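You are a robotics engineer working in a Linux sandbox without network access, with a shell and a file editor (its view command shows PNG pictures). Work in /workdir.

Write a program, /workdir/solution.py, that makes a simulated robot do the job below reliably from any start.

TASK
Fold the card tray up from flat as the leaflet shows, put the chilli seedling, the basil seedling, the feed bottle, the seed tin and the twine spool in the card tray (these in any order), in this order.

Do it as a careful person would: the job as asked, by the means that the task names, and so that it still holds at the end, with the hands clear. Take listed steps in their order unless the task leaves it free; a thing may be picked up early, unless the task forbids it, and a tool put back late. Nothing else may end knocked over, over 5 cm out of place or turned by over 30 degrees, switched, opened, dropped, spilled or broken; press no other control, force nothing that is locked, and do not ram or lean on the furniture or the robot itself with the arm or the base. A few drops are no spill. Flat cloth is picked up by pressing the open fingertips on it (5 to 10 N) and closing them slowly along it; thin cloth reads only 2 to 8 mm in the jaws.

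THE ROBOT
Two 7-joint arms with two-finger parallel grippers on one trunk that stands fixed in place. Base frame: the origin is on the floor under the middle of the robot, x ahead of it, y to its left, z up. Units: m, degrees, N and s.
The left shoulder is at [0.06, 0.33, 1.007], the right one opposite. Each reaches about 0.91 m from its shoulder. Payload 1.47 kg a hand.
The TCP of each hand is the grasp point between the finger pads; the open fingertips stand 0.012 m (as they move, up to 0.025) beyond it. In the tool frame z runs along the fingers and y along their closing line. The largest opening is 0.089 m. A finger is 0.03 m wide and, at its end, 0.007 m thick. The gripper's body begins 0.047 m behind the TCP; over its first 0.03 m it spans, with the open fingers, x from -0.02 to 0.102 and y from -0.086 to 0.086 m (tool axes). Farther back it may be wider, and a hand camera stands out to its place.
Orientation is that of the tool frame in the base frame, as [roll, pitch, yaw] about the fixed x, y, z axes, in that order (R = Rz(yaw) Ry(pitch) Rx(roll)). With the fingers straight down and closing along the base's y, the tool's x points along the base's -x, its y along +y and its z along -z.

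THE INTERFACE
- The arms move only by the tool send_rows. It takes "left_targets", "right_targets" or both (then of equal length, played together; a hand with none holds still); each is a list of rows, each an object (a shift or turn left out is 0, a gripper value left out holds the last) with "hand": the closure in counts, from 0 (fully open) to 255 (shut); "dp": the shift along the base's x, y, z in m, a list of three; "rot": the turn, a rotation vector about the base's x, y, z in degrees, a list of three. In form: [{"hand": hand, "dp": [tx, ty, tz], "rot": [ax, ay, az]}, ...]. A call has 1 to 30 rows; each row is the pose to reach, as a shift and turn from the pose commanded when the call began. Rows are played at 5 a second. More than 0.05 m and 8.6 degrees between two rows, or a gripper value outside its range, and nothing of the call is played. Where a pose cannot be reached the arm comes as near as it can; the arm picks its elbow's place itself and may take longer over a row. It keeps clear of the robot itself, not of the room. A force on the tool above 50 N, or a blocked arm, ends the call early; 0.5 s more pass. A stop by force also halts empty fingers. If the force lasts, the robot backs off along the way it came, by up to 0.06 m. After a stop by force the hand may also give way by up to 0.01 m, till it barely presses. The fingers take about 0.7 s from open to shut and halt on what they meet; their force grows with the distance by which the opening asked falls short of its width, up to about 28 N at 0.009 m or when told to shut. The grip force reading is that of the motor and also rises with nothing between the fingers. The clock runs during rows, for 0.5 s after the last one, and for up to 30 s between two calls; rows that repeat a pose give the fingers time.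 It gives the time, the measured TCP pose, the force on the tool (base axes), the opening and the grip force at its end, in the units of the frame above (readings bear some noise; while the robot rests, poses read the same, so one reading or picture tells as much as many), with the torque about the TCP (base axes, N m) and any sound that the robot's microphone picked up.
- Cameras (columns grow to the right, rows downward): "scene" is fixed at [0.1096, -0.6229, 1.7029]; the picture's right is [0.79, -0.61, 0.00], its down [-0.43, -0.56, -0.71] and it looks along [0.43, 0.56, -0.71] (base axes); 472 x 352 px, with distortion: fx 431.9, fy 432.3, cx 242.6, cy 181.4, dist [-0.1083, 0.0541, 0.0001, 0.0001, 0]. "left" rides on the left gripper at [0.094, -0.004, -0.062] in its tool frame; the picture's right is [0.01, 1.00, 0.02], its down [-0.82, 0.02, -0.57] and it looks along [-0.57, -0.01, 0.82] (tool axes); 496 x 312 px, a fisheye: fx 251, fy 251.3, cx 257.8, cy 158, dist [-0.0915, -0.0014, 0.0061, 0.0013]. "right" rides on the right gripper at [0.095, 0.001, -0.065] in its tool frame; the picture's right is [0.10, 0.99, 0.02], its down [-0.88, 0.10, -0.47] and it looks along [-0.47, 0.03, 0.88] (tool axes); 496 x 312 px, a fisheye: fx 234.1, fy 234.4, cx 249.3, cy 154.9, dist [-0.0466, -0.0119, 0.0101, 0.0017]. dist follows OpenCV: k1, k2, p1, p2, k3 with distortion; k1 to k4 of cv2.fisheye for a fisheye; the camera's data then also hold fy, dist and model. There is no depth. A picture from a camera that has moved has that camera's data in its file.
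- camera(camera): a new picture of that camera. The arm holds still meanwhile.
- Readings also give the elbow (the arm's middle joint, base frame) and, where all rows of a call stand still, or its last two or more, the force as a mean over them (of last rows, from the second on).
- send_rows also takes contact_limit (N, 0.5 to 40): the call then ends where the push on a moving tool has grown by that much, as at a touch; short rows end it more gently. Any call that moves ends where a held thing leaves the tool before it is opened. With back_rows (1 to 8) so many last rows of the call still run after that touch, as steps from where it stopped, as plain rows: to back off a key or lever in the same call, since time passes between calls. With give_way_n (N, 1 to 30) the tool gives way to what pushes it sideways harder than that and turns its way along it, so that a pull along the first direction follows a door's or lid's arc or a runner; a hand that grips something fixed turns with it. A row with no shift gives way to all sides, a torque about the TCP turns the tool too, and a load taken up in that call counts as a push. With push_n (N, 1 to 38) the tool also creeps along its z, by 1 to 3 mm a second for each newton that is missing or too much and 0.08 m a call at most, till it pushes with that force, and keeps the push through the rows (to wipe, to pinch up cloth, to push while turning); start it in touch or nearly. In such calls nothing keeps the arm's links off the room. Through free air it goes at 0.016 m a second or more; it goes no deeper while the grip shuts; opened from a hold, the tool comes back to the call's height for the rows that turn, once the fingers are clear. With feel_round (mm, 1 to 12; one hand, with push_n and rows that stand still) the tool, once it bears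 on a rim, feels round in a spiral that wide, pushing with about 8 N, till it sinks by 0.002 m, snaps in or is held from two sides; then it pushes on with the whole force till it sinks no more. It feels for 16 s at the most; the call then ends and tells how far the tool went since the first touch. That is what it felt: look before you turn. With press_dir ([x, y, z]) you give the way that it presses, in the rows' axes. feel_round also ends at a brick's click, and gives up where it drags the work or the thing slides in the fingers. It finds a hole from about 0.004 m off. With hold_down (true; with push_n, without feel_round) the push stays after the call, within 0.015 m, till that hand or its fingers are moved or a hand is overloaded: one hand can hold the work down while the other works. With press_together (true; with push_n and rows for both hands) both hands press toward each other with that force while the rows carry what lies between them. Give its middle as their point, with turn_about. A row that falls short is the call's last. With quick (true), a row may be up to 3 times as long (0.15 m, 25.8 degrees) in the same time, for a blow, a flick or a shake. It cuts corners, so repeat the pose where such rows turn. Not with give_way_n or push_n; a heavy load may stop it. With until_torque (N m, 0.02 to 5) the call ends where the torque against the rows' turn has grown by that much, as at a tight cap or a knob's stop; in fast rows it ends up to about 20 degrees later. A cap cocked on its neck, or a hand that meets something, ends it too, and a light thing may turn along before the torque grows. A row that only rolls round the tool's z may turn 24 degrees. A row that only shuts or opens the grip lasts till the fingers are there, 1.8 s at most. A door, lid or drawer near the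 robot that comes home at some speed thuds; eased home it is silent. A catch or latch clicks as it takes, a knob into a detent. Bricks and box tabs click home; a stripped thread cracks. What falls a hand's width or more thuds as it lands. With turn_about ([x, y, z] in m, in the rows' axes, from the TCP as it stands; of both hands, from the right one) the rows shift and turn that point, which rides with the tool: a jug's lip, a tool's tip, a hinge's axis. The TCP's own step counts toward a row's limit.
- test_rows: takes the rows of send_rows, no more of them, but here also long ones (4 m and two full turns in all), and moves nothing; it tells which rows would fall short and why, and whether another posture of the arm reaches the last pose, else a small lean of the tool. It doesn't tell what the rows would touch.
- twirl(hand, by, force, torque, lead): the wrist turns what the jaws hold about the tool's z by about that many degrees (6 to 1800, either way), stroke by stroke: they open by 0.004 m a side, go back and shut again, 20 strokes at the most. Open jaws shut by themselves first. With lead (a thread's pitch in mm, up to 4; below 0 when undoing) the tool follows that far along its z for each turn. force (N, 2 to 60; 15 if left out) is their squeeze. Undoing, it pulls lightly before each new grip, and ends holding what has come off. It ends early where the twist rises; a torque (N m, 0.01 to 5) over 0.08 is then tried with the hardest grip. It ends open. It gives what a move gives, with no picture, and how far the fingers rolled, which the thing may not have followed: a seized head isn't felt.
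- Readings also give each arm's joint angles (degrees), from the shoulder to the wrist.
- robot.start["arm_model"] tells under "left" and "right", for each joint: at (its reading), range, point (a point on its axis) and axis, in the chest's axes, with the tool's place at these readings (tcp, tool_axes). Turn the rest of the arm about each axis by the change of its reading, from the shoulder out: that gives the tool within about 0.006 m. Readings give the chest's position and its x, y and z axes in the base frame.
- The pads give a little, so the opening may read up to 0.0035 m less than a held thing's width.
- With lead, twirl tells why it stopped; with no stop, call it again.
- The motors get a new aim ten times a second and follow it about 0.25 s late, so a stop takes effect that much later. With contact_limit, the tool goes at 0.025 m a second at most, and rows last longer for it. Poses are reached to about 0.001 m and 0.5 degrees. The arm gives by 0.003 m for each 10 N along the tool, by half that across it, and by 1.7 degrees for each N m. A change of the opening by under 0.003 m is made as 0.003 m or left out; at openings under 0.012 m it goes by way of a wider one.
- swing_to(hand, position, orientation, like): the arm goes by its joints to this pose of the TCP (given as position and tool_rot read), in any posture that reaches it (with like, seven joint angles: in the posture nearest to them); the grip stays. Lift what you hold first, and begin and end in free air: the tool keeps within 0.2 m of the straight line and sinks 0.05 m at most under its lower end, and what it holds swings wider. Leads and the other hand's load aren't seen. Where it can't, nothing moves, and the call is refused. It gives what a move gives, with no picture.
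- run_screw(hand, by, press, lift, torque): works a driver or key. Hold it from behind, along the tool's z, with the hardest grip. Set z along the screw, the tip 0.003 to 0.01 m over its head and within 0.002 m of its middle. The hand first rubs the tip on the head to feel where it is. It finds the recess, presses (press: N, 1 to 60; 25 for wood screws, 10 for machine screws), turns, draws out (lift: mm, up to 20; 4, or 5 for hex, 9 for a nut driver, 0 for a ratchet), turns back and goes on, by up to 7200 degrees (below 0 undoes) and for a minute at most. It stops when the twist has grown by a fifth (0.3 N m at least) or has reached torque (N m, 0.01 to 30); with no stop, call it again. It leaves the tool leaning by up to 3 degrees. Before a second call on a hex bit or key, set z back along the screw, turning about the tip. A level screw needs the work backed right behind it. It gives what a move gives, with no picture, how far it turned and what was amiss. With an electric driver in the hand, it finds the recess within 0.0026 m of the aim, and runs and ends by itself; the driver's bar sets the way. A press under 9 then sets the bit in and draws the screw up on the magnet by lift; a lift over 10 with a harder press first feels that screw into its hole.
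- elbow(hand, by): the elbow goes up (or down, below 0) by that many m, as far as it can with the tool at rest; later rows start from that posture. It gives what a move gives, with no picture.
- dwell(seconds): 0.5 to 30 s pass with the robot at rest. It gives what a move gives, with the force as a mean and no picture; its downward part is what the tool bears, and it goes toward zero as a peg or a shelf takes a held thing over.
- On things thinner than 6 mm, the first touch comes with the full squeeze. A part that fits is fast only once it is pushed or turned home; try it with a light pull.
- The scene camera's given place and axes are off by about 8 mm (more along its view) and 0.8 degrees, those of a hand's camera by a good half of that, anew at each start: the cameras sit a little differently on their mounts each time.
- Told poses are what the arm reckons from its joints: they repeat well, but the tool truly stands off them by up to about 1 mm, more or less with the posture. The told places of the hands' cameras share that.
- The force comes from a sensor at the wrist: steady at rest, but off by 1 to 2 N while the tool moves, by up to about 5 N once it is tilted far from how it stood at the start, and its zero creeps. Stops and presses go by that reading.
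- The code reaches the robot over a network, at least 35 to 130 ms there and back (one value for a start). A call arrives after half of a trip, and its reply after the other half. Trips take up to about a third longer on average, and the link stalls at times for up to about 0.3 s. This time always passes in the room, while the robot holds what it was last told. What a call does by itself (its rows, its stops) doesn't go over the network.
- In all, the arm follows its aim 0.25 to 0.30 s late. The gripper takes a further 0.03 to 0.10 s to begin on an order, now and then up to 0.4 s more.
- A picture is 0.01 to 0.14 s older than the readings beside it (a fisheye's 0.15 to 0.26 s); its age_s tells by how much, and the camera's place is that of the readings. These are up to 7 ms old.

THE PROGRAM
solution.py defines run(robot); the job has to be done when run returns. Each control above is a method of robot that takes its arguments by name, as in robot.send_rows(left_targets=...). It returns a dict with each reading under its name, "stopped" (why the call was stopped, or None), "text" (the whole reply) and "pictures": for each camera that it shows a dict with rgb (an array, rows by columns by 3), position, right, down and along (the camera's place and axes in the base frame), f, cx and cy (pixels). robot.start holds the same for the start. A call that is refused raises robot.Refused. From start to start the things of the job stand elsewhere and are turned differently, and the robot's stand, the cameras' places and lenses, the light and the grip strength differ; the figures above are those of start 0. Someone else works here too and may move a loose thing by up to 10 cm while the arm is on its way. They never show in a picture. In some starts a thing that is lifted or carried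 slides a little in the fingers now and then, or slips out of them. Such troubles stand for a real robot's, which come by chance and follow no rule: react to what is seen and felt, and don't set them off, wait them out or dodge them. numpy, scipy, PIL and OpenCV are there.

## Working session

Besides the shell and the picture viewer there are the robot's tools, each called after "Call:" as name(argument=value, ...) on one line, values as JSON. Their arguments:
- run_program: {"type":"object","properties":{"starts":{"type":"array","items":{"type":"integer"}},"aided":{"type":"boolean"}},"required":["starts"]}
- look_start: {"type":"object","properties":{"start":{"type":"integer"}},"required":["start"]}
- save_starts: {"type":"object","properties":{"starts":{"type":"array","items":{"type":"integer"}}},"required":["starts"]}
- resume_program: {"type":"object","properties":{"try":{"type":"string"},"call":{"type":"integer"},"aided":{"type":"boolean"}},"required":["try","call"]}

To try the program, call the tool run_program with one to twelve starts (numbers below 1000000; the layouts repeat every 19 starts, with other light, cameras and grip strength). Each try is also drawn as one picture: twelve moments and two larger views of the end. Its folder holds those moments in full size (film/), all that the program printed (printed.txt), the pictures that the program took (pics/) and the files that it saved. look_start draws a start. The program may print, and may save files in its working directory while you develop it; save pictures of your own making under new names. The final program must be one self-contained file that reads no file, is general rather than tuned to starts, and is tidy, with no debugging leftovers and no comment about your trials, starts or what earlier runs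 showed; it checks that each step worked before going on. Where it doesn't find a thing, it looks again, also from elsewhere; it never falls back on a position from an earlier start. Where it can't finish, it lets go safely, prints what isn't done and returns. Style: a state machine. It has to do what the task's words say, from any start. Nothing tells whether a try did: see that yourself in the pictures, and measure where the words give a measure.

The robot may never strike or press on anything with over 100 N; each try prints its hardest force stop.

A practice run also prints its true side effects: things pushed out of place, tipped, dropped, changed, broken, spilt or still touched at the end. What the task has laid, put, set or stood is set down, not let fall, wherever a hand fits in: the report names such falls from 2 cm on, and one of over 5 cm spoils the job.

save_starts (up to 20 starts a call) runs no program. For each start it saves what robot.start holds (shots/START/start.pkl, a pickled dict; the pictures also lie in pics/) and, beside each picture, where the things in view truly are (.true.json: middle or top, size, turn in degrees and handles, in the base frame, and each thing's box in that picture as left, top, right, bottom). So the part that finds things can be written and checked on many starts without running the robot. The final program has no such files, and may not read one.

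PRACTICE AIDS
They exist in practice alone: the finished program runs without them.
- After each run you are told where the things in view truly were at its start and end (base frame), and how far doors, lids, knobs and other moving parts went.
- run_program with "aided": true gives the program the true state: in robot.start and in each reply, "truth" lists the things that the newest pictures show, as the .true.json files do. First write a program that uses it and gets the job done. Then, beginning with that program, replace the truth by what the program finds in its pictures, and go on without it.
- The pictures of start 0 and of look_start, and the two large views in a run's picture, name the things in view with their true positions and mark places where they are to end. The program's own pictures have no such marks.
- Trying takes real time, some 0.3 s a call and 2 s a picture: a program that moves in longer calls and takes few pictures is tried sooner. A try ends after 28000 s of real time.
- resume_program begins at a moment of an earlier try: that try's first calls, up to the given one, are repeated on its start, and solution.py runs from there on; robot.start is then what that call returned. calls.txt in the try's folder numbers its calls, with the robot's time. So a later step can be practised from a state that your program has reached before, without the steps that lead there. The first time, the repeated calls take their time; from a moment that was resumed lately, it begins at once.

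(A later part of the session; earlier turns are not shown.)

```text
start 30408: the program ran to its end; ended at 1352 s after 742 calls; force stops 0; side effects: none; picture: runs/080_start30408/film.png
truly, at the start (base frame, m): card tray middle [0.506, 0.206, 0.735], turned -90.0 degrees; chilli seedling middle [0.479, -0.139, 0.779], turned 141.0 degrees; card tray inside top [0.51, 0.206, 0.737], turned -90.0 degrees; basil seedling middle [0.511, -0.21, 0.779], turned 135.0 degrees; feed bottle middle [0.617, -0.102, 0.781], turned -22.0 degrees; seed tin middle [0.547, -0.115, 0.762], turned 144.0 degrees; twine spool middle [0.586, -0.198, 0.765], turned -144.0 degrees; card tray front wall middle [0.405, 0.205, 0.735], turned to 0.0 degrees (shut 90.0, open 0.0); parts board middle [0.548, -0.161, 0.738], turned -81.0 degrees; card tray right inner wall middle [0.507, 0.01, 0.735], turned to 0.0 degrees (shut 90.0, open 0.0); card tray right front ear middle [0.407, 0.071, 0.735], turned to 0.0 degrees (shut 90.0, open 0.0); card tray right outer wall middle [0.507, 0.072, 0.735], turned to 0.0 degrees (shut 90.0, open 0.0); card tray right wall top middle [0.507, 0.041, 0.735], turned to 0.0 degrees (shut 90.0, open 0.0); card tray left front ear middle [0.406, 0.34, 0.735], turned to 0.0 degrees (shut 90.0, open 0.0); card tray left outer wall middle [0.505, 0.34, 0.735], turned to 0.0 degrees (shut 90.0, open 0.0); card tray back wall middle [0.607, 0.207, 0.735], turned to 0.0 degrees (shut 90.0, open 0.0)
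truly, at the end (base frame, m): card tray middle [0.432, 0.065, 0.735], turned -85.0 degrees; chilli seedling middle [0.468, 0.116, 0.774], turned 167.0 degrees; card tray inside top [0.437, 0.066, 0.737], turned -85.0 degrees; basil seedling middle [0.389, 0.109, 0.774], turned 140.0 degrees; feed bottle middle [0.433, 0.066, 0.776], turned 73.0 degrees; seed tin middle [0.476, 0.022, 0.756], turned 164.0 degrees; twine spool middle [0.396, 0.014, 0.759], turned -111.0 degrees; card tray right wall top middle [0.442, -0.037, 0.791], turned to 87.3 degrees (shut 90.0, open 0.0); parts board middle [0.548, -0.161, 0.738], turned -81.0 degrees; card tray right outer wall middle [0.443, -0.04, 0.763], turned to 89.5 degrees (shut 90.0, open 0.0); card tray right inner wall middle [0.442, -0.033, 0.764], turned to 91.9 degrees (shut 90.0, open 0.0); card tray front wall middle [0.36, 0.058, 0.763], turned to 89.4 degrees (shut 90.0, open 0.0); card tray left wall top middle [0.423, 0.167, 0.791], turned to 88.1 degrees (shut 90.0, open 0.0); card tray back wall middle [0.505, 0.072, 0.763], turned to 89.4 degrees (shut 90.0, open 0.0); card tray left outer wall middle [0.422, 0.17, 0.763], turned to 89.5 degrees (shut 90.0, open 0.0); card tray left inner wall middle [0.423, 0.163, 0.764], turned to 91.1 degrees (shut 90.0, open 0.0)
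truly, parts that move: card tray front wall turns from 90 (shut) to 0 (open) degrees: 0 at the start, 0 to 160.2 on the way, 89.4 at the end; card tray right inner wall turns from 90 (shut) to 0 (open) degrees: 0 at the start, -3.2 to 109.4 on the way, 91.9 at the end; card tray right front ear turns from 90 (shut) to 0 (open) degrees: 0 at the start, -75.9 to 170.7 on the way, 89.6 at the end; card tray right outer wall turns from 90 (shut) to 0 (open) degrees: 0 at the start, 0 to 90.4 on the way, 89.5 at the end; card tray right wall top turns from 90 (shut) to 0 (open) degrees: 0 at the start, 0 to 99.6 on the way, 87.3 at the end; card tray left front ear turns from 90 (shut) to 0 (open) degrees: 0 at the start, -75.9 to 172 on the way, 89.6 at the end; card tray left outer wall turns from 90 (shut) to 0 (open) degrees: 0 at the start, 0 to 89.8 on the way, 89.5 at the end; card tray back wall turns from 90 (shut) to 0 (open) degrees: 0 at the start, 0 to 159.2 on the way, 89.4 at the end

start 32309: the program ran to its end; ended at 1246 s after 666 calls; force stops 0; side effects: none; picture: runs/080_start32309/film.png
truly, at the start (base frame, m): card tray middle [0.573, 0.201, 0.745], turned -127.0 degrees; chilli seedling middle [0.494, -0.121, 0.789], turned 0.0 degrees; card tray inside top [0.577, 0.198, 0.746], turned -127.0 degrees; basil seedling middle [0.51, -0.192, 0.789], turned -95.0 degrees; feed bottle middle [0.622, -0.137, 0.79], turned 142.0 degrees; seed tin middle [0.551, -0.135, 0.773], turned -85.0 degrees; twine spool middle [0.582, -0.218, 0.775], turned -76.0 degrees; parts board middle [0.553, -0.167, 0.748], turned -98.0 degrees; card tray right front ear middle [0.405, 0.145, 0.745], turned to 0.0 degrees (shut 90.0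, open 0.0); card tray front wall middle [0.492, 0.262, 0.745], turned to 0.0 degrees (shut 90.0, open 0.0); card tray right inner wall middle [0.448, 0.036, 0.745], turned to 0.0 degrees (shut 90.0, open 0.0); card tray right outer wall middle [0.485, 0.085, 0.745], turned to 0.0 degrees (shut 90.0, open 0.0); card tray right wall top middle [0.466, 0.06, 0.745], turned to 0.0 degrees (shut 90.0, open 0.0); card tray right back ear middle [0.565, 0.024, 0.745], turned to 0.0 degrees (shut 90.0, open 0.0); card tray back wall middle [0.654, 0.139, 0.745], turned to 0.0 degrees (shut 90.0, open 0.0); card tray left front ear middle [0.582, 0.378, 0.745], turned to 0.0 degrees (shut 90.0, open 0.0)
truly, at the end (base frame, m): card tray middle [0.499, 0.086, 0.745], turned -106.0 degrees; chilli seedling middle [0.555, 0.128, 0.783], turned 50.0 degrees; card tray inside top [0.503, 0.084, 0.746], turned -106.0 degrees; basil seedling middle [0.474, 0.152, 0.783], turned -81.0 degrees; feed bottle middle [0.499, 0.089, 0.784], turned -144.0 degrees; seed tin middle [0.52, 0.02, 0.768], turned -87.0 degrees; twine spool middle [0.444, 0.043, 0.769], turned -4.0 degrees; parts board middle [0.553, -0.167, 0.748], turned -98.0 degrees; card tray right wall top middle [0.467, -0.024, 0.801], turned to 88.7 degrees (shut 90.0, open 0.0); card tray right outer wall middle [0.466, -0.027, 0.773], turned to 89.5 degrees (shut 90.0, open 0.0); card tray right inner wall middle [0.468, -0.02, 0.774], turned to 90.5 degrees (shut 90.0, open 0.0); card tray left wall top middle [0.53, 0.195, 0.801], turned to 87.3 degrees (shut 90.0, open 0.0); card tray left outer wall middle [0.531, 0.198, 0.773], turned to 89.5 degrees (shut 90.0, open 0.0); card tray left inner wall middle [0.529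, 0.191, 0.774], turned to 91.9 degrees (shut 90.0, open 0.0); seed cloth middle [0.681, -0.403, 0.768], its own corners [[0.588, -0.365, 0.757], [0.655, -0.406, 0.744], [0.769, -0.438, 0.744], [0.682, -0.362, 0.782]], 14% lying open; card tray back wall middle [0.569, 0.065, 0.773], turned to 89.4 degrees (shut 90.0, open 0.0)
truly, parts that move: card tray right front ear turns from 90 (shut) to 0 (open) degrees: 0 at the start, -75 to 170.8 on the way, 89.6 at the end; card tray front wall turns from 90 (shut) to 0 (open) degrees: 0 at the start, 0 to 160 on the way, 89.4 at the end; card tray right inner wall turns from 90 (shut) to 0 (open) degrees: 0 at the start, -2.7 to 109.4 on the way, 90.5 at the end; card tray right outer wall turns from 90 (shut) to 0 (open) degrees: 0 at the start, 0 to 90.5 on the way, 89.5 at the end; card tray right wall top turns from 90 (shut) to 0 (open) degrees: 0 at the start, 0 to 99.2 on the way, 88.7 at the end; card tray right back ear turns from 90 (shut) to 0 (open) degrees: 0 at the start, -72.2 to 167.5 on the way, 89.6 at the end; card tray back wall turns from 90 (shut) to 0 (open) degrees: 0 at the start, 0 to 159.1 on the way, 89.4 at the end; card tray left front ear turns from 90 (shut) to 0 (open) degrees: 0 at the start, -75 to 172 on the way, 89.6 at the end

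start 34210: the program ran to its end; ended at 1214 s after 670 calls; force stops 0; side effects: none; picture: runs/080_start34210/film.png
truly, at the start (base frame, m): card tray middle [0.405, 0.165, 0.741], turned -84.0 degrees; chilli seedling middle [0.342, -0.158, 0.783], turned -104.0 degrees; card tray inside top [0.409, 0.165, 0.743], turned -84.0 degrees; basil seedling middle [0.407, -0.219, 0.783], turned -70.0 degrees; feed bottle middle [0.479, -0.102, 0.785], turned 145.0 degrees; seed tin middle [0.433, -0.132, 0.769], turned -50.0 degrees; twine spool middle [0.489, -0.196, 0.773], turned -172.0 degrees; seed cloth middle [0.624, -0.38, 0.764], its own corners [[0.525, -0.357, 0.754], [0.599, -0.387, 0.741], [0.716, -0.4, 0.741], [0.618, -0.339, 0.778]], 14% lying open; parts board middle [0.425, -0.165, 0.744], turned -76.0 degrees; card tray back wall middle [0.501, 0.176, 0.741], turned to 0.0 degrees (shut 90.0, open 0.0); card tray front wall middle [0.308, 0.154, 0.741], turned to 0.0 degrees (shut 90.0, open 0.0); card tray right outer wall middle [0.421, 0.018, 0.741], turned to 0.0 degrees (shut 90.0, open 0.0); card tray right inner wall middle [0.428, -0.042, 0.741], turned to 0.0 degrees (shut 90.0, open 0.0); card tray left outer wall middle [0.388, 0.311, 0.741], turned to 0.0 degrees (shut 90.0, open 0.0); card tray right back ear middle [0.517, 0.029, 0.741], turned to 0.0 degrees (shut 90.0, open 0.0); card tray left back ear middle [0.483, 0.322, 0.741], turned to 0.0 degrees (shut 90.0, open 0.0)
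truly, at the end (base frame, m): card tray middle [0.429, 0.095, 0.741], turned -91.0 degrees; chilli seedling middle [0.467, 0.155, 0.778], turned -115.0 degrees; card tray inside top [0.434, 0.095, 0.743], turned -91.0 degrees; basil seedling middle [0.392, 0.156, 0.778], turned -71.0 degrees; feed bottle middle [0.429, 0.098, 0.78], turned -126.0 degrees; seed tin middle [0.464, 0.036, 0.764], turned -61.0 degrees; twine spool middle [0.39, 0.037, 0.768], turned 157.0 degrees; parts board middle [0.425, -0.165, 0.744], turned -76.0 degrees; card tray right wall top middle [0.427, -0.021, 0.796], turned to 88.7 degrees (shut 90.0, open 0.0); card tray right outer wall middle [0.427, -0.025, 0.769], turned to 89.5 degrees (shut 90.0, open 0.0); card tray right inner wall middle [0.427, -0.018, 0.769], turned to 90.6 degrees (shut 90.0, open 0.0); card tray left wall top middle [0.432, 0.212, 0.797], turned to 87.0 degrees (shut 90.0, open 0.0); seed cloth middle [0.624, -0.38, 0.764], its own corners [[0.525, -0.357, 0.754], [0.599, -0.387, 0.741], [0.716, -0.4, 0.741], [0.618, -0.339, 0.778]], 14% lying open; card tray left outer wall middle [0.432, 0.215, 0.769], turned to 89.5 degrees (shut 90.0, open 0.0); card tray left inner wall middle [0.432, 0.208, 0.77], turned to 92.2 degrees (shut 90.0, open 0.0); card tray front wall middle [0.359, 0.096, 0.769], turned to 89.4 degrees (shut 90.0, open 0.0)
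truly, parts that move: card tray back wall turns from 90 (shut) to 0 (open) degrees: 0 at the start, 0 to 158.6 on the way, 89.4 at the end; card tray front wall turns from 90 (shut) to 0 (open) degrees: 0 at the start, 0 to 160.5 on the way, 89.4 at the end; card tray right outer wall turns from 90 (shut) to 0 (open) degrees: 0 at the start, 0 to 90.5 on the way, 89.5 at the end; card tray right inner wall turns from 90 (shut) to 0 (open) degrees: 0 at the start, -5.3 to 109.7 on the way, 90.6 at the end; card tray left outer wall turns from 90 (shut) to 0 (open) degrees: 0 at the start, 0 to 89.9 on the way, 89.5 at the end; card tray right back ear turns from 90 (shut) to 0 (open) degrees: 0 at the start, -71 to 169.5 on the way, 89.6 at the end; card tray left back ear turns from 90 (shut) to 0 (open) degrees: 0 at the start, -71 to 172 on the way, 89.6 at the end; card tray left wall top turns from 90 (shut) to 0 (open) degrees: 0 at the start, -0.1 to 98.4 on the way, 87 at the end

start 36111: the program ran to its end; ended at 1288 s after 676 calls; force stops 1, the hardest at 67 N; side effects: none; picture: runs/080_start36111/film.png
truly, at the start (base frame, m): card tray middle [0.545, 0.212, 0.737], turned -113.0 degrees; chilli seedling middle [0.473, -0.094, 0.779], turned -141.0 degrees; card tray inside top [0.548, 0.211, 0.738], turned -113.0 degrees; basil seedling middle [0.51, -0.156, 0.779], turned -69.0 degrees; feed bottle middle [0.621, -0.106, 0.784], turned 149.0 degrees; seed tin middle [0.547, -0.108, 0.763], turned -37.0 degrees; twine spool middle [0.6, -0.172, 0.768], turned 69.0 degrees; card tray front wall middle [0.46, 0.248, 0.737], turned to 0.0 degrees (shut 90.0, open 0.0); card tray right front ear middle [0.405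, 0.113, 0.737], turned to 0.0 degrees (shut 90.0, open 0.0); card tray right outer wall middle [0.488, 0.077, 0.737], turned to 0.0 degrees (shut 90.0, open 0.0); card tray right wall top middle [0.476, 0.049, 0.737], turned to 0.0 degrees (shut 90.0, open 0.0); card tray right inner wall middle [0.465, 0.022, 0.737], turned to 0.0 degrees (shut 90.0, open 0.0); card tray back wall middle [0.63, 0.177, 0.737], turned to 0.0 degrees (shut 90.0, open 0.0); card tray right back ear middle [0.572, 0.043, 0.737], turned to 0.0 degrees (shut 90.0, open 0.0); card tray left front ear middle [0.518, 0.381, 0.737], turned to 0.0 degrees (shut 90.0, open 0.0); parts board middle [0.547, -0.13, 0.74], turned -91.0 degrees
truly, at the end (base frame, m): card tray middle [0.5, 0.111, 0.737], turned -106.0 degrees; chilli seedling middle [0.485, 0.179, 0.774], turned -158.0 degrees; card tray inside top [0.503, 0.11, 0.738], turned -106.0 degrees; basil seedling middle [0.545, 0.162, 0.774], turned -139.0 degrees; feed bottle middle [0.5, 0.114, 0.779], turned -138.0 degrees; seed tin middle [0.514, 0.046, 0.758], turned -52.0 degrees; twine spool middle [0.451, 0.063, 0.762], turned 39.0 degrees; parts board middle [0.547, -0.13, 0.74], turned -91.0 degrees; card tray right wall top middle [0.467, -0.001, 0.791], turned to 87.3 degrees (shut 90.0, open 0.0); card tray right outer wall middle [0.467, -0.004, 0.764], turned to 89.5 degrees (shut 90.0, open 0.0); card tray right inner wall middle [0.469, 0.003, 0.764], turned to 91.9 degrees (shut 90.0, open 0.0); card tray left wall top middle [0.532, 0.223, 0.79], turned to 89.0 degrees (shut 90.0, open 0.0); card tray left outer wall middle [0.533, 0.227, 0.764], turned to 89.5 degrees (shut 90.0, open 0.0); card tray left inner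 wall middle [0.531, 0.22, 0.764], turned to 90.2 degrees (shut 90.0, open 0.0); seed cloth middle [0.686, -0.38, 0.76], its own corners [[0.592, -0.344, 0.749], [0.66, -0.385, 0.736], [0.774, -0.414, 0.736], [0.686, -0.339, 0.774]], 14% lying open; card tray back wall middle [0.562, 0.093, 0.764], turned to 89.4 degrees (shut 90.0, open 0.0)
truly, parts that move: card tray front wall turns from 90 (shut) to 0 (open) degrees: 0 at the start, 0 to 147 on the way, 89.4 at the end; card tray right front ear turns from 90 (shut) to 0 (open) degrees: 0 at the start, -30.9 to 166.3 on the way, 89.6 at the end; card tray right outer wall turns from 90 (shut) to 0 (open) degrees: 0 at the start, 0 to 90.5 on the way, 89.5 at the end; card tray right wall top turns from 90 (shut) to 0 (open) degrees: 0 at the start, -0.1 to 99.5 on the way, 87.3 at the end; card tray right inner wall turns from 90 (shut) to 0 (open) degrees: 0 at the start, -4 to 109.3 on the way, 91.9 at the end; card tray back wall turns from 90 (shut) to 0 (open) degrees: 0 at the start, 0 to 158.3 on the way, 89.4 at the end; card tray right back ear turns from 90 (shut) to 0 (open) degrees: 0 at the start, -70.1 to 171.5 on the way, 89.6 at the end; card tray left front ear turns from 90 (shut) to 0 (open) degrees: 0 at the start, -30.9 to 168.6 on the way, 89.6 at the end

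start 38012: the program ran to its end; ended at 1309 s after 719 calls; force stops 0; side effects: none; picture: runs/080_start38012/film.png
truly, at the start (base frame, m): card tray middle [0.4, 0.183, 0.737], turned -86.0 degrees; chilli seedling middle [0.399, -0.122, 0.781], turned -23.0 degrees; card tray inside top [0.404, 0.183, 0.738], turned -86.0 degrees; basil seedling middle [0.451, -0.193, 0.781], turned -72.0 degrees; feed bottle middle [0.555, -0.071, 0.784], turned 19.0 degrees; seed tin middle [0.484, -0.112, 0.763], turned 102.0 degrees; twine spool middle [0.531, -0.174, 0.767], turned 93.0 degrees; card tray left back ear middle [0.481, 0.332, 0.737], turned to 0.0 degrees (shut 90.0, open 0.0); card tray back wall middle [0.491, 0.189, 0.737], turned to 0.0 degrees (shut 90.0, open 0.0); card tray left outer wall middle [0.391, 0.329, 0.737], turned to 0.0 degrees (shut 90.0, open 0.0); card tray left wall top middle [0.389, 0.359, 0.737], turned to 0.0 degrees (shut 90.0, open 0.0); parts board middle [0.487, -0.138, 0.74], turned -77.0 degrees; card tray left inner wall middle [0.387, 0.389, 0.737], turned to 0.0 degrees (shut 90.0, open 0.0); card tray left front ear middle [0.301, 0.321, 0.737], turned to 0.0 degrees (shut 90.0, open 0.0); card tray front wall middle [0.309, 0.177, 0.737], turned to 0.0 degrees (shut 90.0, open 0.0); card tray right inner wall middle [0.413, -0.022, 0.737], turned to 0.0 degrees (shut 90.0, open 0.0)
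truly, at the end (base frame, m): card tray middle [0.432, 0.111, 0.737], turned -86.0 degrees; chilli seedling middle [0.396, 0.167, 0.776], turned -20.0 degrees; card tray inside top [0.436, 0.111, 0.738], turned -86.0 degrees; basil seedling middle [0.46, 0.171, 0.776], turned -38.0 degrees; feed bottle middle [0.433, 0.113, 0.778], turned 112.0 degrees; seed tin middle [0.467, 0.055, 0.758], turned 103.0 degrees; twine spool middle [0.404, 0.051, 0.761], turned 86.0 degrees; parts board middle [0.487, -0.138, 0.74], turned -77.0 degrees; card tray right wall top middle [0.44, -0.004, 0.791], turned to 89.4 degrees (shut 90.0, open 0.0); card tray right outer wall middle [0.44, -0.008, 0.764], turned to 89.5 degrees (shut 90.0, open 0.0); card tray right inner wall middle [0.439, -0.001, 0.764], turned to 89.9 degrees (shut 90.0, open 0.0); card tray left wall top middle [0.425, 0.226, 0.791], turned to 87.8 degrees (shut 90.0, open 0.0); card tray left outer wall middle [0.425, 0.23, 0.764], turned to 89.5 degrees (shut 90.0, open 0.0); card tray left inner wall middle [0.425, 0.222, 0.765], turned to 91.4 degrees (shut 90.0, open 0.0); seed cloth middle [0.702, -0.318, 0.76], its own corners [[0.602, -0.309, 0.749], [0.679, -0.33, 0.736], [0.796, -0.326, 0.736], [0.691, -0.279, 0.774]], 14% lying open; card tray front wall middle [0.368, 0.107, 0.764], turned to 89.4 degrees (shut 90.0, open 0.0)
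truly, parts that move: card tray left back ear turns from 90 (shut) to 0 (open) degrees: 0 at the start, -70.5 to 172 on the way, 89.6 at the end; card tray back wall turns from 90 (shut) to 0 (open) degrees: 0 at the start, 0 to 158.5 on the way, 89.4 at the end; card tray left outer wall turns from 90 (shut) to 0 (open) degrees: 0 at the start, 0 to 90.5 on the way, 89.5 at the end; card tray left wall top turns from 90 (shut) to 0 (open) degrees: 0 at the start, 0 to 99.2 on the way, 87.8 at the end; card tray left inner wall turns from 90 (shut) to 0 (open) degrees: 0 at the start, -3.4 to 109.9 on the way, 91.4 at the end; card tray left front ear turns from 90 (shut) to 0 (open) degrees: 0 at the start, -76.1 to 172 on the way, 89.6 at the end; card tray front wall turns from 90 (shut) to 0 (open) degrees: 0 at the start, 0 to 160.2 on the way, 89.4 at the end; card tray right inner wall turns from 90 (shut) to 0 (open) degrees: 0 at the start, -3.6 to 109 on the way, 89.9 at the end

start 39913: the program ran to its end; ended at 1450 s after 780 calls; force stops 0; side effects: order chilli broken; picture: runs/080_start39913/film.png
truly, at the start (base frame, m): card tray middle [0.363, 0.24, 0.74], turned -113.0 degrees; chilli seedling middle [0.363, -0.068, 0.783], turned 40.0 degrees; card tray inside top [0.367, 0.238, 0.742], turned -113.0 degrees; basil seedling middle [0.4, -0.149, 0.783], turned 53.0 degrees; feed bottle middle [0.537, -0.066, 0.785], turned -114.0 degrees; seed tin middle [0.442, -0.083, 0.767], turned 41.0 degrees; twine spool middle [0.495, -0.152, 0.77], turned -29.0 degrees; card tray back wall middle [0.454, 0.202, 0.74], turned to 0.0 degrees (shut 90.0, open 0.0); card tray left back ear middle [0.507, 0.334, 0.74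], turned to 0.0 degrees (shut 90.0, open 0.0); card tray left outer wall middle [0.418, 0.372, 0.74], turned to 0.0 degrees (shut 90.0, open 0.0); card tray left wall top middle [0.43, 0.401, 0.74], turned to 0.0 degrees (shut 90.0, open 0.0); leaflet middle [0.735, 0.202, 0.871], turned -84.0 degrees; card tray left inner wall middle [0.442, 0.429, 0.74], turned to 0.0 degrees (shut 90.0, open 0.0); card tray right back ear middle [0.398, 0.071, 0.74], turned to 0.0 degrees (shut 90.0, open 0.0); card tray front wall middle [0.273, 0.277, 0.74], turned to 0.0 degrees (shut 90.0, open 0.0); parts board middle [0.448, -0.109, 0.743], turned -88.0 degrees
truly, at the end (base frame, m): card tray middle [0.42, 0.13, 0.74], turned -91.0 degrees; chilli seedling middle [0.382, 0.185, 0.778], turned 35.0 degrees; card tray inside top [0.424, 0.13, 0.742], turned -91.0 degrees; basil seedling middle [0.457, 0.185, 0.778], turned 145.0 degrees; feed bottle middle [0.42, 0.134, 0.78], turned -25.0 degrees; seed tin middle [0.455, 0.076, 0.762], turned -29.0 degrees; twine spool middle [0.382, 0.077, 0.765], turned -39.0 degrees; parts board middle [0.448, -0.109, 0.743], turned -88.0 degrees; card tray right wall top middle [0.419, 0.019, 0.796], turned to 87.3 degrees (shut 90.0, open 0.0); card tray left wall top middle [0.421, 0.242, 0.796], turned to 89.2 degrees (shut 90.0, open 0.0); card tray right outer wall middle [0.419, 0.015, 0.768], turned to 89.5 degrees (shut 90.0, open 0.0); card tray left outer wall middle [0.421, 0.245, 0.768], turned to 89.5 degrees (shut 90.0, open 0.0); card tray right inner wall middle [0.419, 0.023, 0.769], turned to 91.9 degrees (shut 90.0, open 0.0); seed cloth middle [0.644, -0.302, 0.763], its own corners [[0.544, -0.289, 0.753], [0.62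, -0.312, 0.74], [0.738, -0.313, 0.74], [0.634, -0.262, 0.777]], 14% lying open; card tray left inner wall middle [0.421, 0.238, 0.769], turned to 90.1 degrees (shut 90.0, open 0.0); card tray back wall middle [0.49, 0.129, 0.768], turned to 89.4 degrees (shut 90.0, open 0.0)
truly, parts that move: card tray back wall turns from 90 (shut) to 0 (open) degrees: 0 at the start, 0 to 159.5 on the way, 89.4 at the end; card tray left back ear turns from 90 (shut) to 0 (open) degrees: 0 at the start, -73.8 to 172 on the way, 89.6 at the end; card tray left outer wall turns from 90 (shut) to 0 (open) degrees: 0 at the start, 0 to 89.8 on the way, 89.5 at the end; card tray left wall top turns from 90 (shut) to 0 (open) degrees: 0 at the start, 0 to 98.6 on the way, 89.2 at the end; card tray left inner wall turns from 90 (shut) to 0 (open) degrees: 0 at the start, -3.8 to 108.6 on the way, 90.1 at the end; card tray right back ear turns from 90 (shut) to 0 (open) degrees: 0 at the start, -73.8 to 168 on the way, 89.6 at the end; card tray front wall turns from 90 (shut) to 0 (open) degrees: 0 at the start, 0 to 160.3 on the way, 89.4 at the end; card tray left front ear turns from 90 (shut) to 0 (open) degrees: 0 at the start, -76.4 to 172 on the way, 89.6 at the end

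start 41814: the program ran to its end; ended at 1337 s after 730 calls; force stops 0; side effects: none; picture: runs/080_start41814/film.png
truly, at the start (base frame, m): card tray middle [0.404, 0.235, 0.74], turned -102.0 degrees; chilli seedling middle [0.385, -0.088, 0.787], turned -43.0 degrees; card tray inside top [0.408, 0.234, 0.742], turned -102.0 degrees; basil seedling middle [0.442, -0.162, 0.787], turned -120.0 degrees; feed bottle middle [0.536, -0.095, 0.786], turned 169.0 degrees; seed tin middle [0.472, -0.077, 0.767], turned -9.0 degrees; twine spool middle [0.522, -0.167, 0.77], turned -56.0 degrees; parts board middle [0.467, -0.125, 0.743], turned -91.0 degrees; card tray right inner wall middle [0.361, 0.04, 0.74], turned to 0.0 degrees (shut 90.0, open 0.0); card tray right back ear middle [0.461, 0.08, 0.74], turned to 0.0 degrees (shut 90.0, open 0.0); card tray right wall top middle [0.367, 0.068, 0.74], turned to 0.0 degrees (shut 90.0, open 0.0); card tray right outer wall middle [0.374, 0.098, 0.74], turned to 0.0 degrees (shut 90.0, open 0.0); card tray front wall middle [0.316, 0.255, 0.74], turned to 0.0 degrees (shut 90.0, open 0.0); card tray back wall middle [0.493, 0.216, 0.74], turned to 0.0 degrees (shut 90.0, open 0.0); card tray left outer wall middle [0.435, 0.373, 0.74], turned to 0.0 degrees (shut 90.0, open 0.0); card tray right front ear middle [0.287, 0.118, 0.74], turned to 0.0 degrees (shut 90.0, open 0.0)
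truly, at the end (base frame, m): card tray middle [0.434, 0.117, 0.74], turned -94.0 degrees; chilli seedling middle [0.466, 0.168, 0.782], turned -57.0 degrees; card tray inside top [0.438, 0.117, 0.742], turned -94.0 degrees; basil seedling middle [0.405, 0.173, 0.782], turned -113.0 degrees; feed bottle middle [0.433, 0.12, 0.781], turned -105.0 degrees; seed tin middle [0.459, 0.062, 0.762], turned -13.0 degrees; twine spool middle [0.398, 0.065, 0.765], turned 30.0 degrees; parts board middle [0.467, -0.125, 0.743], turned -91.0 degrees; card tray right wall top middle [0.427, 0.006, 0.794], turned to 89.3 degrees (shut 90.0, open 0.0); card tray right outer wall middle [0.426, 0.003, 0.767], turned to 89.5 degrees (shut 90.0, open 0.0); card tray right inner wall middle [0.427, 0.01, 0.768], turned to 89.9 degrees (shut 90.0, open 0.0); card tray left wall top middle [0.441, 0.228, 0.794], turned to 86.7 degrees (shut 90.0, open 0.0); card tray left outer wall middle [0.441, 0.231, 0.767], turned to 89.5 degrees (shut 90.0, open 0.0); seed cloth middle [0.636, -0.338, 0.763], its own corners [[0.537, -0.318, 0.753], [0.611, -0.346, 0.74], [0.728, -0.356, 0.74], [0.629, -0.297, 0.777]], 14% lying open; card tray left inner wall middle [0.441, 0.224, 0.768], turned to 92.5 degrees (shut 90.0, open 0.0); card tray back wall middle [0.498, 0.113, 0.767], turned to 89.4 degrees (shut 90.0, open 0.0)
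truly, parts that move: card tray right inner wall turns from 90 (shut) to 0 (open) degrees: 0 at the start, -4.2 to 109.1 on the way, 89.9 at the end; card tray right back ear turns from 90 (shut) to 0 (open) degrees: 0 at the start, -71.5 to 168.8 on the way, 89.6 at the end; card tray right wall top turns from 90 (shut) to 0 (open) degrees: 0 at the start, 0 to 99 on the way, 89.3 at the end; card tray right outer wall turns from 90 (shut) to 0 (open) degrees: 0 at the start, 0 to 90.5 on the way, 89.5 at the end; card tray front wall turns from 90 (shut) to 0 (open) degrees: 0 at the start, 0 to 160 on the way, 89.4 at the end; card tray back wall turns from 90 (shut) to 0 (open) degrees: 0 at the start, 0 to 158.7 on the way, 89.4 at the end; card tray left outer wall turns from 90 (shut) to 0 (open) degrees: 0 at the start, 0 to 90.4 on the way, 89.5 at the end; card tray right front ear turns from 90 (shut) to 0 (open) degrees: 0 at the start, -75.8 to 171.8 on the way, 89.6 at the end

start 43715: the program ran to its end; ended at 1231 s after 657 calls; force stops 0; side effects: none; picture: runs/080_start43715/film.png
truly, at the start (base frame, m): card tray middle [0.555, 0.192, 0.74], turned -114.0 degrees; chilli seedling middle [0.434, -0.116, 0.782], turned 19.0 degrees; card tray inside top [0.559, 0.19, 0.741], turned -114.0 degrees; basil seedling middle [0.478, -0.186, 0.782], turned -71.0 degrees; feed bottle middle [0.568, -0.1, 0.783], turned 58.0 degrees; seed tin middle [0.515, -0.099, 0.766], turned -48.0 degrees; twine spool middle [0.539, -0.162, 0.769], turned -153.0 degrees; parts board middle [0.501, -0.139, 0.742], turned -86.0 degrees; card tray front wall middle [0.464, 0.232, 0.74], turned to 0.0 degrees (shut 90.0, open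 0.0); card tray right front ear middle [0.412, 0.112, 0.74], turned to 0.0 degrees (shut 90.0, open 0.0); card tray right inner wall middle [0.477, 0.018, 0.74], turned to 0.0 degrees (shut 90.0, open 0.0); card tray right outer wall middle [0.502, 0.073, 0.74], turned to 0.0 degrees (shut 90.0, open 0.0); card tray right wall top middle [0.489, 0.045, 0.74], turned to 0.0 degrees (shut 90.0, open 0.0); card tray left front ear middle [0.518, 0.351, 0.74], turned to 0.0 degrees (shut 90.0, open 0.0); card tray left outer wall middle [0.608, 0.31, 0.74], turned to 0.0 degrees (shut 90.0, open 0.0); card tray right back ear middle [0.591, 0.032, 0.74], turned to 0.0 degrees (shut 90.0, open 0.0)
truly, at the end (base frame, m): card tray middle [0.485, 0.122, 0.74], turned -105.0 degrees; chilli seedling middle [0.536, 0.158, 0.777], turned 49.0 degrees; card tray inside top [0.489, 0.121, 0.741], turned -105.0 degrees; basil seedling middle [0.458, 0.178, 0.777], turned -86.0 degrees; feed bottle middle [0.487, 0.125, 0.778], turned 132.0 degrees; seed tin middle [0.512, 0.067, 0.761], turned -18.0 degrees; twine spool middle [0.436, 0.087, 0.764], turned 175.0 degrees; parts board middle [0.501, -0.139, 0.742], turned -86.0 degrees; card tray right wall top middle [0.459, 0.026, 0.794], turned to 88.5 degrees (shut 90.0, open 0.0); card tray right outer wall middle [0.458, 0.023, 0.767], turned to 89.5 degrees (shut 90.0, open 0.0); card tray right inner wall middle [0.46, 0.03, 0.767], turned to 90.7 degrees (shut 90.0, open 0.0); card tray left wall top middle [0.512, 0.217, 0.794], turned to 89.0 degrees (shut 90.0, open 0.0); card tray left outer wall middle [0.513, 0.22, 0.767], turned to 89.5 degrees (shut 90.0, open 0.0); card tray left inner wall middle [0.511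, 0.214, 0.767], turned to 90.3 degrees (shut 90.0, open 0.0); seed cloth middle [0.63, -0.407, 0.762], its own corners [[0.539, -0.362, 0.752], [0.603, -0.409, 0.739], [0.715, -0.448, 0.739], [0.633, -0.366, 0.776]], 14% lying open; card tray front wall middle [0.415, 0.141, 0.767], turned to 89.4 degrees (shut 90.0, open 0.0)
truly, parts that move: card tray front wall turns from 90 (shut) to 0 (open) degrees: 0 at the start, 0 to 159.5 on the way, 89.4 at the end; card tray right front ear turns from 90 (shut) to 0 (open) degrees: 0 at the start, -73.7 to 171.9 on the way, 89.6 at the end; card tray right inner wall turns from 90 (shut) to 0 (open) degrees: 0 at the start, -1.5 to 109.4 on the way, 90.7 at the end; card tray right outer wall turns from 90 (shut) to 0 (open) degrees: 0 at the start, 0 to 90.5 on the way, 89.5 at the end; card tray right wall top turns from 90 (shut) to 0 (open) degrees: 0 at the start, 0 to 100 on the way, 88.5 at the end; card tray left front ear turns from 90 (shut) to 0 (open) degrees: 0 at the start, -73.7 to 172 on the way, 89.6 at the end; card tray left outer wall turns from 90 (shut) to 0 (open) degrees: 0 at the start, 0 to 90.3 on the way, 89.5 at the end; card tray right back ear turns from 90 (shut) to 0 (open) degrees: 0 at the start, -70.6 to 166.5 on the way, 89.6 at the end

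start 45616: the program ran to its end; ended at 1212 s after 680 calls; force stops 0; side effects: none; picture: runs/080_start45616/film.png
truly, at the start (base frame, m): card tray middle [0.466, 0.203, 0.731], turned -103.0 degrees; chilli seedling middle [0.361, -0.097, 0.773], turned -74.0 degrees; card tray inside top [0.47, 0.202, 0.733], turned -103.0 degrees; basil seedling middle [0.378, -0.192, 0.773], turned -31.0 degrees; feed bottle middle [0.517, -0.126, 0.775], turned -171.0 degrees; seed tin middle [0.433, -0.112, 0.757], turned -39.0 degrees; twine spool middle [0.466, -0.192, 0.762], turned 137.0 degrees; card tray front wall middle [0.376, 0.224, 0.731], turned to 0.0 degrees (shut 90.0, open 0.0); card tray right outer wall middle [0.437, 0.079, 0.731], turned to 0.0 degrees (shut 90.0, open 0.0); card tray right front ear middle [0.348, 0.102, 0.731], turned to 0.0 degrees (shut 90.0, open 0.0); card tray back wall middle [0.557, 0.181, 0.731], turned to 0.0 degrees (shut 90.0, open 0.0); card tray right wall top middle [0.43, 0.048, 0.731], turned to 0.0 degrees (shut 90.0, open 0.0); parts board middle [0.432, -0.151, 0.734], turned -98.0 degrees; card tray left outer wall middle [0.495, 0.327, 0.731], turned to 0.0 degrees (shut 90.0, open 0.0); card tray left front ear middle [0.406, 0.345, 0.731], turned to 0.0 degrees (shut 90.0, open 0.0); card tray right back ear middle [0.526, 0.06, 0.731], turned to 0.0 degrees (shut 90.0, open 0.0)
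truly, at the end (base frame, m): card tray middle [0.433, 0.089, 0.731], turned -103.0 degrees; chilli seedling middle [0.474, 0.128, 0.768], turned -143.0 degrees; card tray inside top [0.437, 0.088, 0.733], turned -103.0 degrees; basil seedling middle [0.411, 0.142, 0.768], turned -45.0 degrees; feed bottle middle [0.434, 0.092, 0.77], turned -92.0 degrees; seed tin middle [0.453, 0.036, 0.752], turned -36.0 degrees; twine spool middle [0.391, 0.05, 0.757], turned 124.0 degrees; parts board middle [0.432, -0.151, 0.734], turned -98.0 degrees; card tray right wall top middle [0.412, -0.005, 0.787], turned to 89.4 degrees (shut 90.0, open 0.0); card tray right outer wall middle [0.411, -0.008, 0.76], turned to 89.5 degrees (shut 90.0, open 0.0); card tray right inner wall middle [0.413, -0.001, 0.76], turned to 89.9 degrees (shut 90.0, open 0.0); seed cloth middle [0.603, -0.394, 0.754], its own corners [[0.508, -0.359, 0.744], [0.577, -0.399, 0.731], [0.692, -0.426, 0.731], [0.602, -0.353, 0.768]], 14% lying open; card tray left wall top middle [0.455, 0.183, 0.787], turned to 88.3 degrees (shut 90.0, open 0.0); card tray left outer wall middle [0.455, 0.186, 0.76], turned to 89.5 degrees (shut 90.0, open 0.0); card tray left inner wall middle [0.454, 0.179, 0.76], turned to 90.9 degrees (shut 90.0, open 0.0); card tray back wall middle [0.497, 0.074, 0.759], turned to 89.4 degrees (shut 90.0, open 0.0)
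truly, parts that move: card tray front wall turns from 90 (shut) to 0 (open) degrees: 0 at the start, 0 to 159.7 on the way, 89.4 at the end; card tray right outer wall turns from 90 (shut) to 0 (open) degrees: 0 at the start, 0 to 90.5 on the way, 89.5 at the end; card tray right front ear turns from 90 (shut) to 0 (open) degrees: 0 at the start, -74.4 to 172 on the way, 89.6 at the end; card tray back wall turns from 90 (shut) to 0 (open) degrees: 0 at the start, 0 to 159.2 on the way, 89.4 at the end; card tray right wall top turns from 90 (shut) to 0 (open) degrees: 0 at the start, 0 to 99.1 on the way, 89.4 at the end; card tray left outer wall turns from 90 (shut) to 0 (open) degrees: 0 at the start, 0 to 90.3 on the way, 89.5 at the end; card tray left front ear turns from 90 (shut) to 0 (open) degrees: 0 at the start, -74.4 to 172 on the way, 89.6 at the end; card tray right back ear turns from 90 (shut) to 0 (open) degrees: 0 at the start, -72.5 to 168 on the way, 89.6 at the end
```

```bash
cd /workdir; dev/odd 080 | cut -c1-220; cat runs/080_start39913/log.txt | tail -32 | cut -c1-220
```

```text
== 080_start24705 
== 080_start26606 lift_wall(-1,) x2 lift_wall(1,) x2 
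      1   [111] left ['left hand out of reach, approached as far as the arm can: row 5 (row 5: the arm would meet the other arm; short by 0.005 m and 0.0 degr
      1 While lifting a long wall: the left arm does not reach far enough
      1   [112] left ['left hand out of reach, approached as far as the arm can: row 1 (row 1: the arm would meet the other arm; short by 0.03 m and 0.0 degre
== 080_start28507 
== 080_start30408 find_things(3,) x2 pick(3,) x2 
      1 While picking a thing up: the twine spool is not in the jaws
== 080_start32309 
== 080_start34210 
== 080_start36111 
      1   [97] left ['stopped in row 1 (right hand): the force on the tool passed its limit at 67 N (the readings are from after the stop); the commanded pose
      1 While creasing a long wall: the left arm's move was stopped by a hard push
== 080_start38012 find_things(2,) x2 pick(2,) x2 
      1 While picking a thing up: the seed tin is not in the jaws
== 080_start39913 find_things(1,) x2 find_things(3,) x2 pick(1,) x2 pick(3,) x2 
      1 While picking a thing up: the seedling is not in the jaws
      1 While picking a thing up: the twine spool does not seem to be where it was
== 080_start41814 find_things(1,) x2 pick(1,) x2 
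      1 While picking a thing up: the seedling is not in the jaws
== 080_start43715 
== 080_start45616 
[335] 716s lock_end(1,)  s0.94
[343] 736s slide((0.1,0.195),) at [0.419  0.1309] -0 s1.00
[352] 751s find_things(0,) tin0.84 tle0.69 ool0.55 ing0.51 ing0.46
  [398] right ['stopped in row 1 (right hand): the held thing left the tool; the commanded pose is now the measured one']
[362] 812s pick(0,) seedling w0.0307 1.6N
[403] 834s put(0,) 
[414] 871s find_things(1,) tin0.84 tle0.68 ool0.54 ing0.46 ing1.00
  [471] right ['stopped in row 3 (right hand): the held thing left the tool; the commanded pose is now the measured one']
[434] 937s pick(1,) seedling w0.0456 0.1N
While picking a thing up: the seedling is not in the jaws
[485] 979s find_things(1,) tin0.81 tle0.69 ool0.49 ing0.42 ing1.00
  [540] right ['stopped in row 1 (right hand): the held thing left the tool; the commanded pose is now the measured one']
[504] 1036s pick(1,) seedling w0.0293 2.2N
[545] 1057s put(1,) 
[556] 1094s find_things(2,) tin0.84 tle0.69 ool0.52 ing1.00 ing1.00
[576] 1140s pick(2,) seed tin w0.0376 17.6N
[607] 1160s put(2,) 
[618] 1198s find_things(3,) tle0.70 ool0.53 ing1.00 ing1.00 tin1.00
[639] 1210s pick(3,) twine spool w0.0536 0.0N
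While picking a thing up: the twine spool does not seem to be where it was
[645] 1250s find_things(3,) tle0.69 ool0.39 ing1.00 ing1.00 tin1.00
[664] 1294s pick(3,) twine spool w0.0360 17.1N
[692] 1314s put(3,) 
[703] 1351s find_things(4,) tle0.70 ing1.00 ing1.00 tin1.00 ool1.00
[723] 1400s pick(4,) feed bottle w0.0319 4.4N
[756] 1420s put(4,) 
[767] 1440s find_things(5,) ing1.00 ing1.00 tin1.00 ool1.00 tle1.00
The tray is folded.
Done: seed tin, 1 of 1 seen standing in the tray.
Done: feed bottle, 1 of 1 seen standing in the tray.
Done: seedling, 2 of 2 seen standing in the tray.
Done: twine spool, 1 of 1 seen standing in the tray.
```

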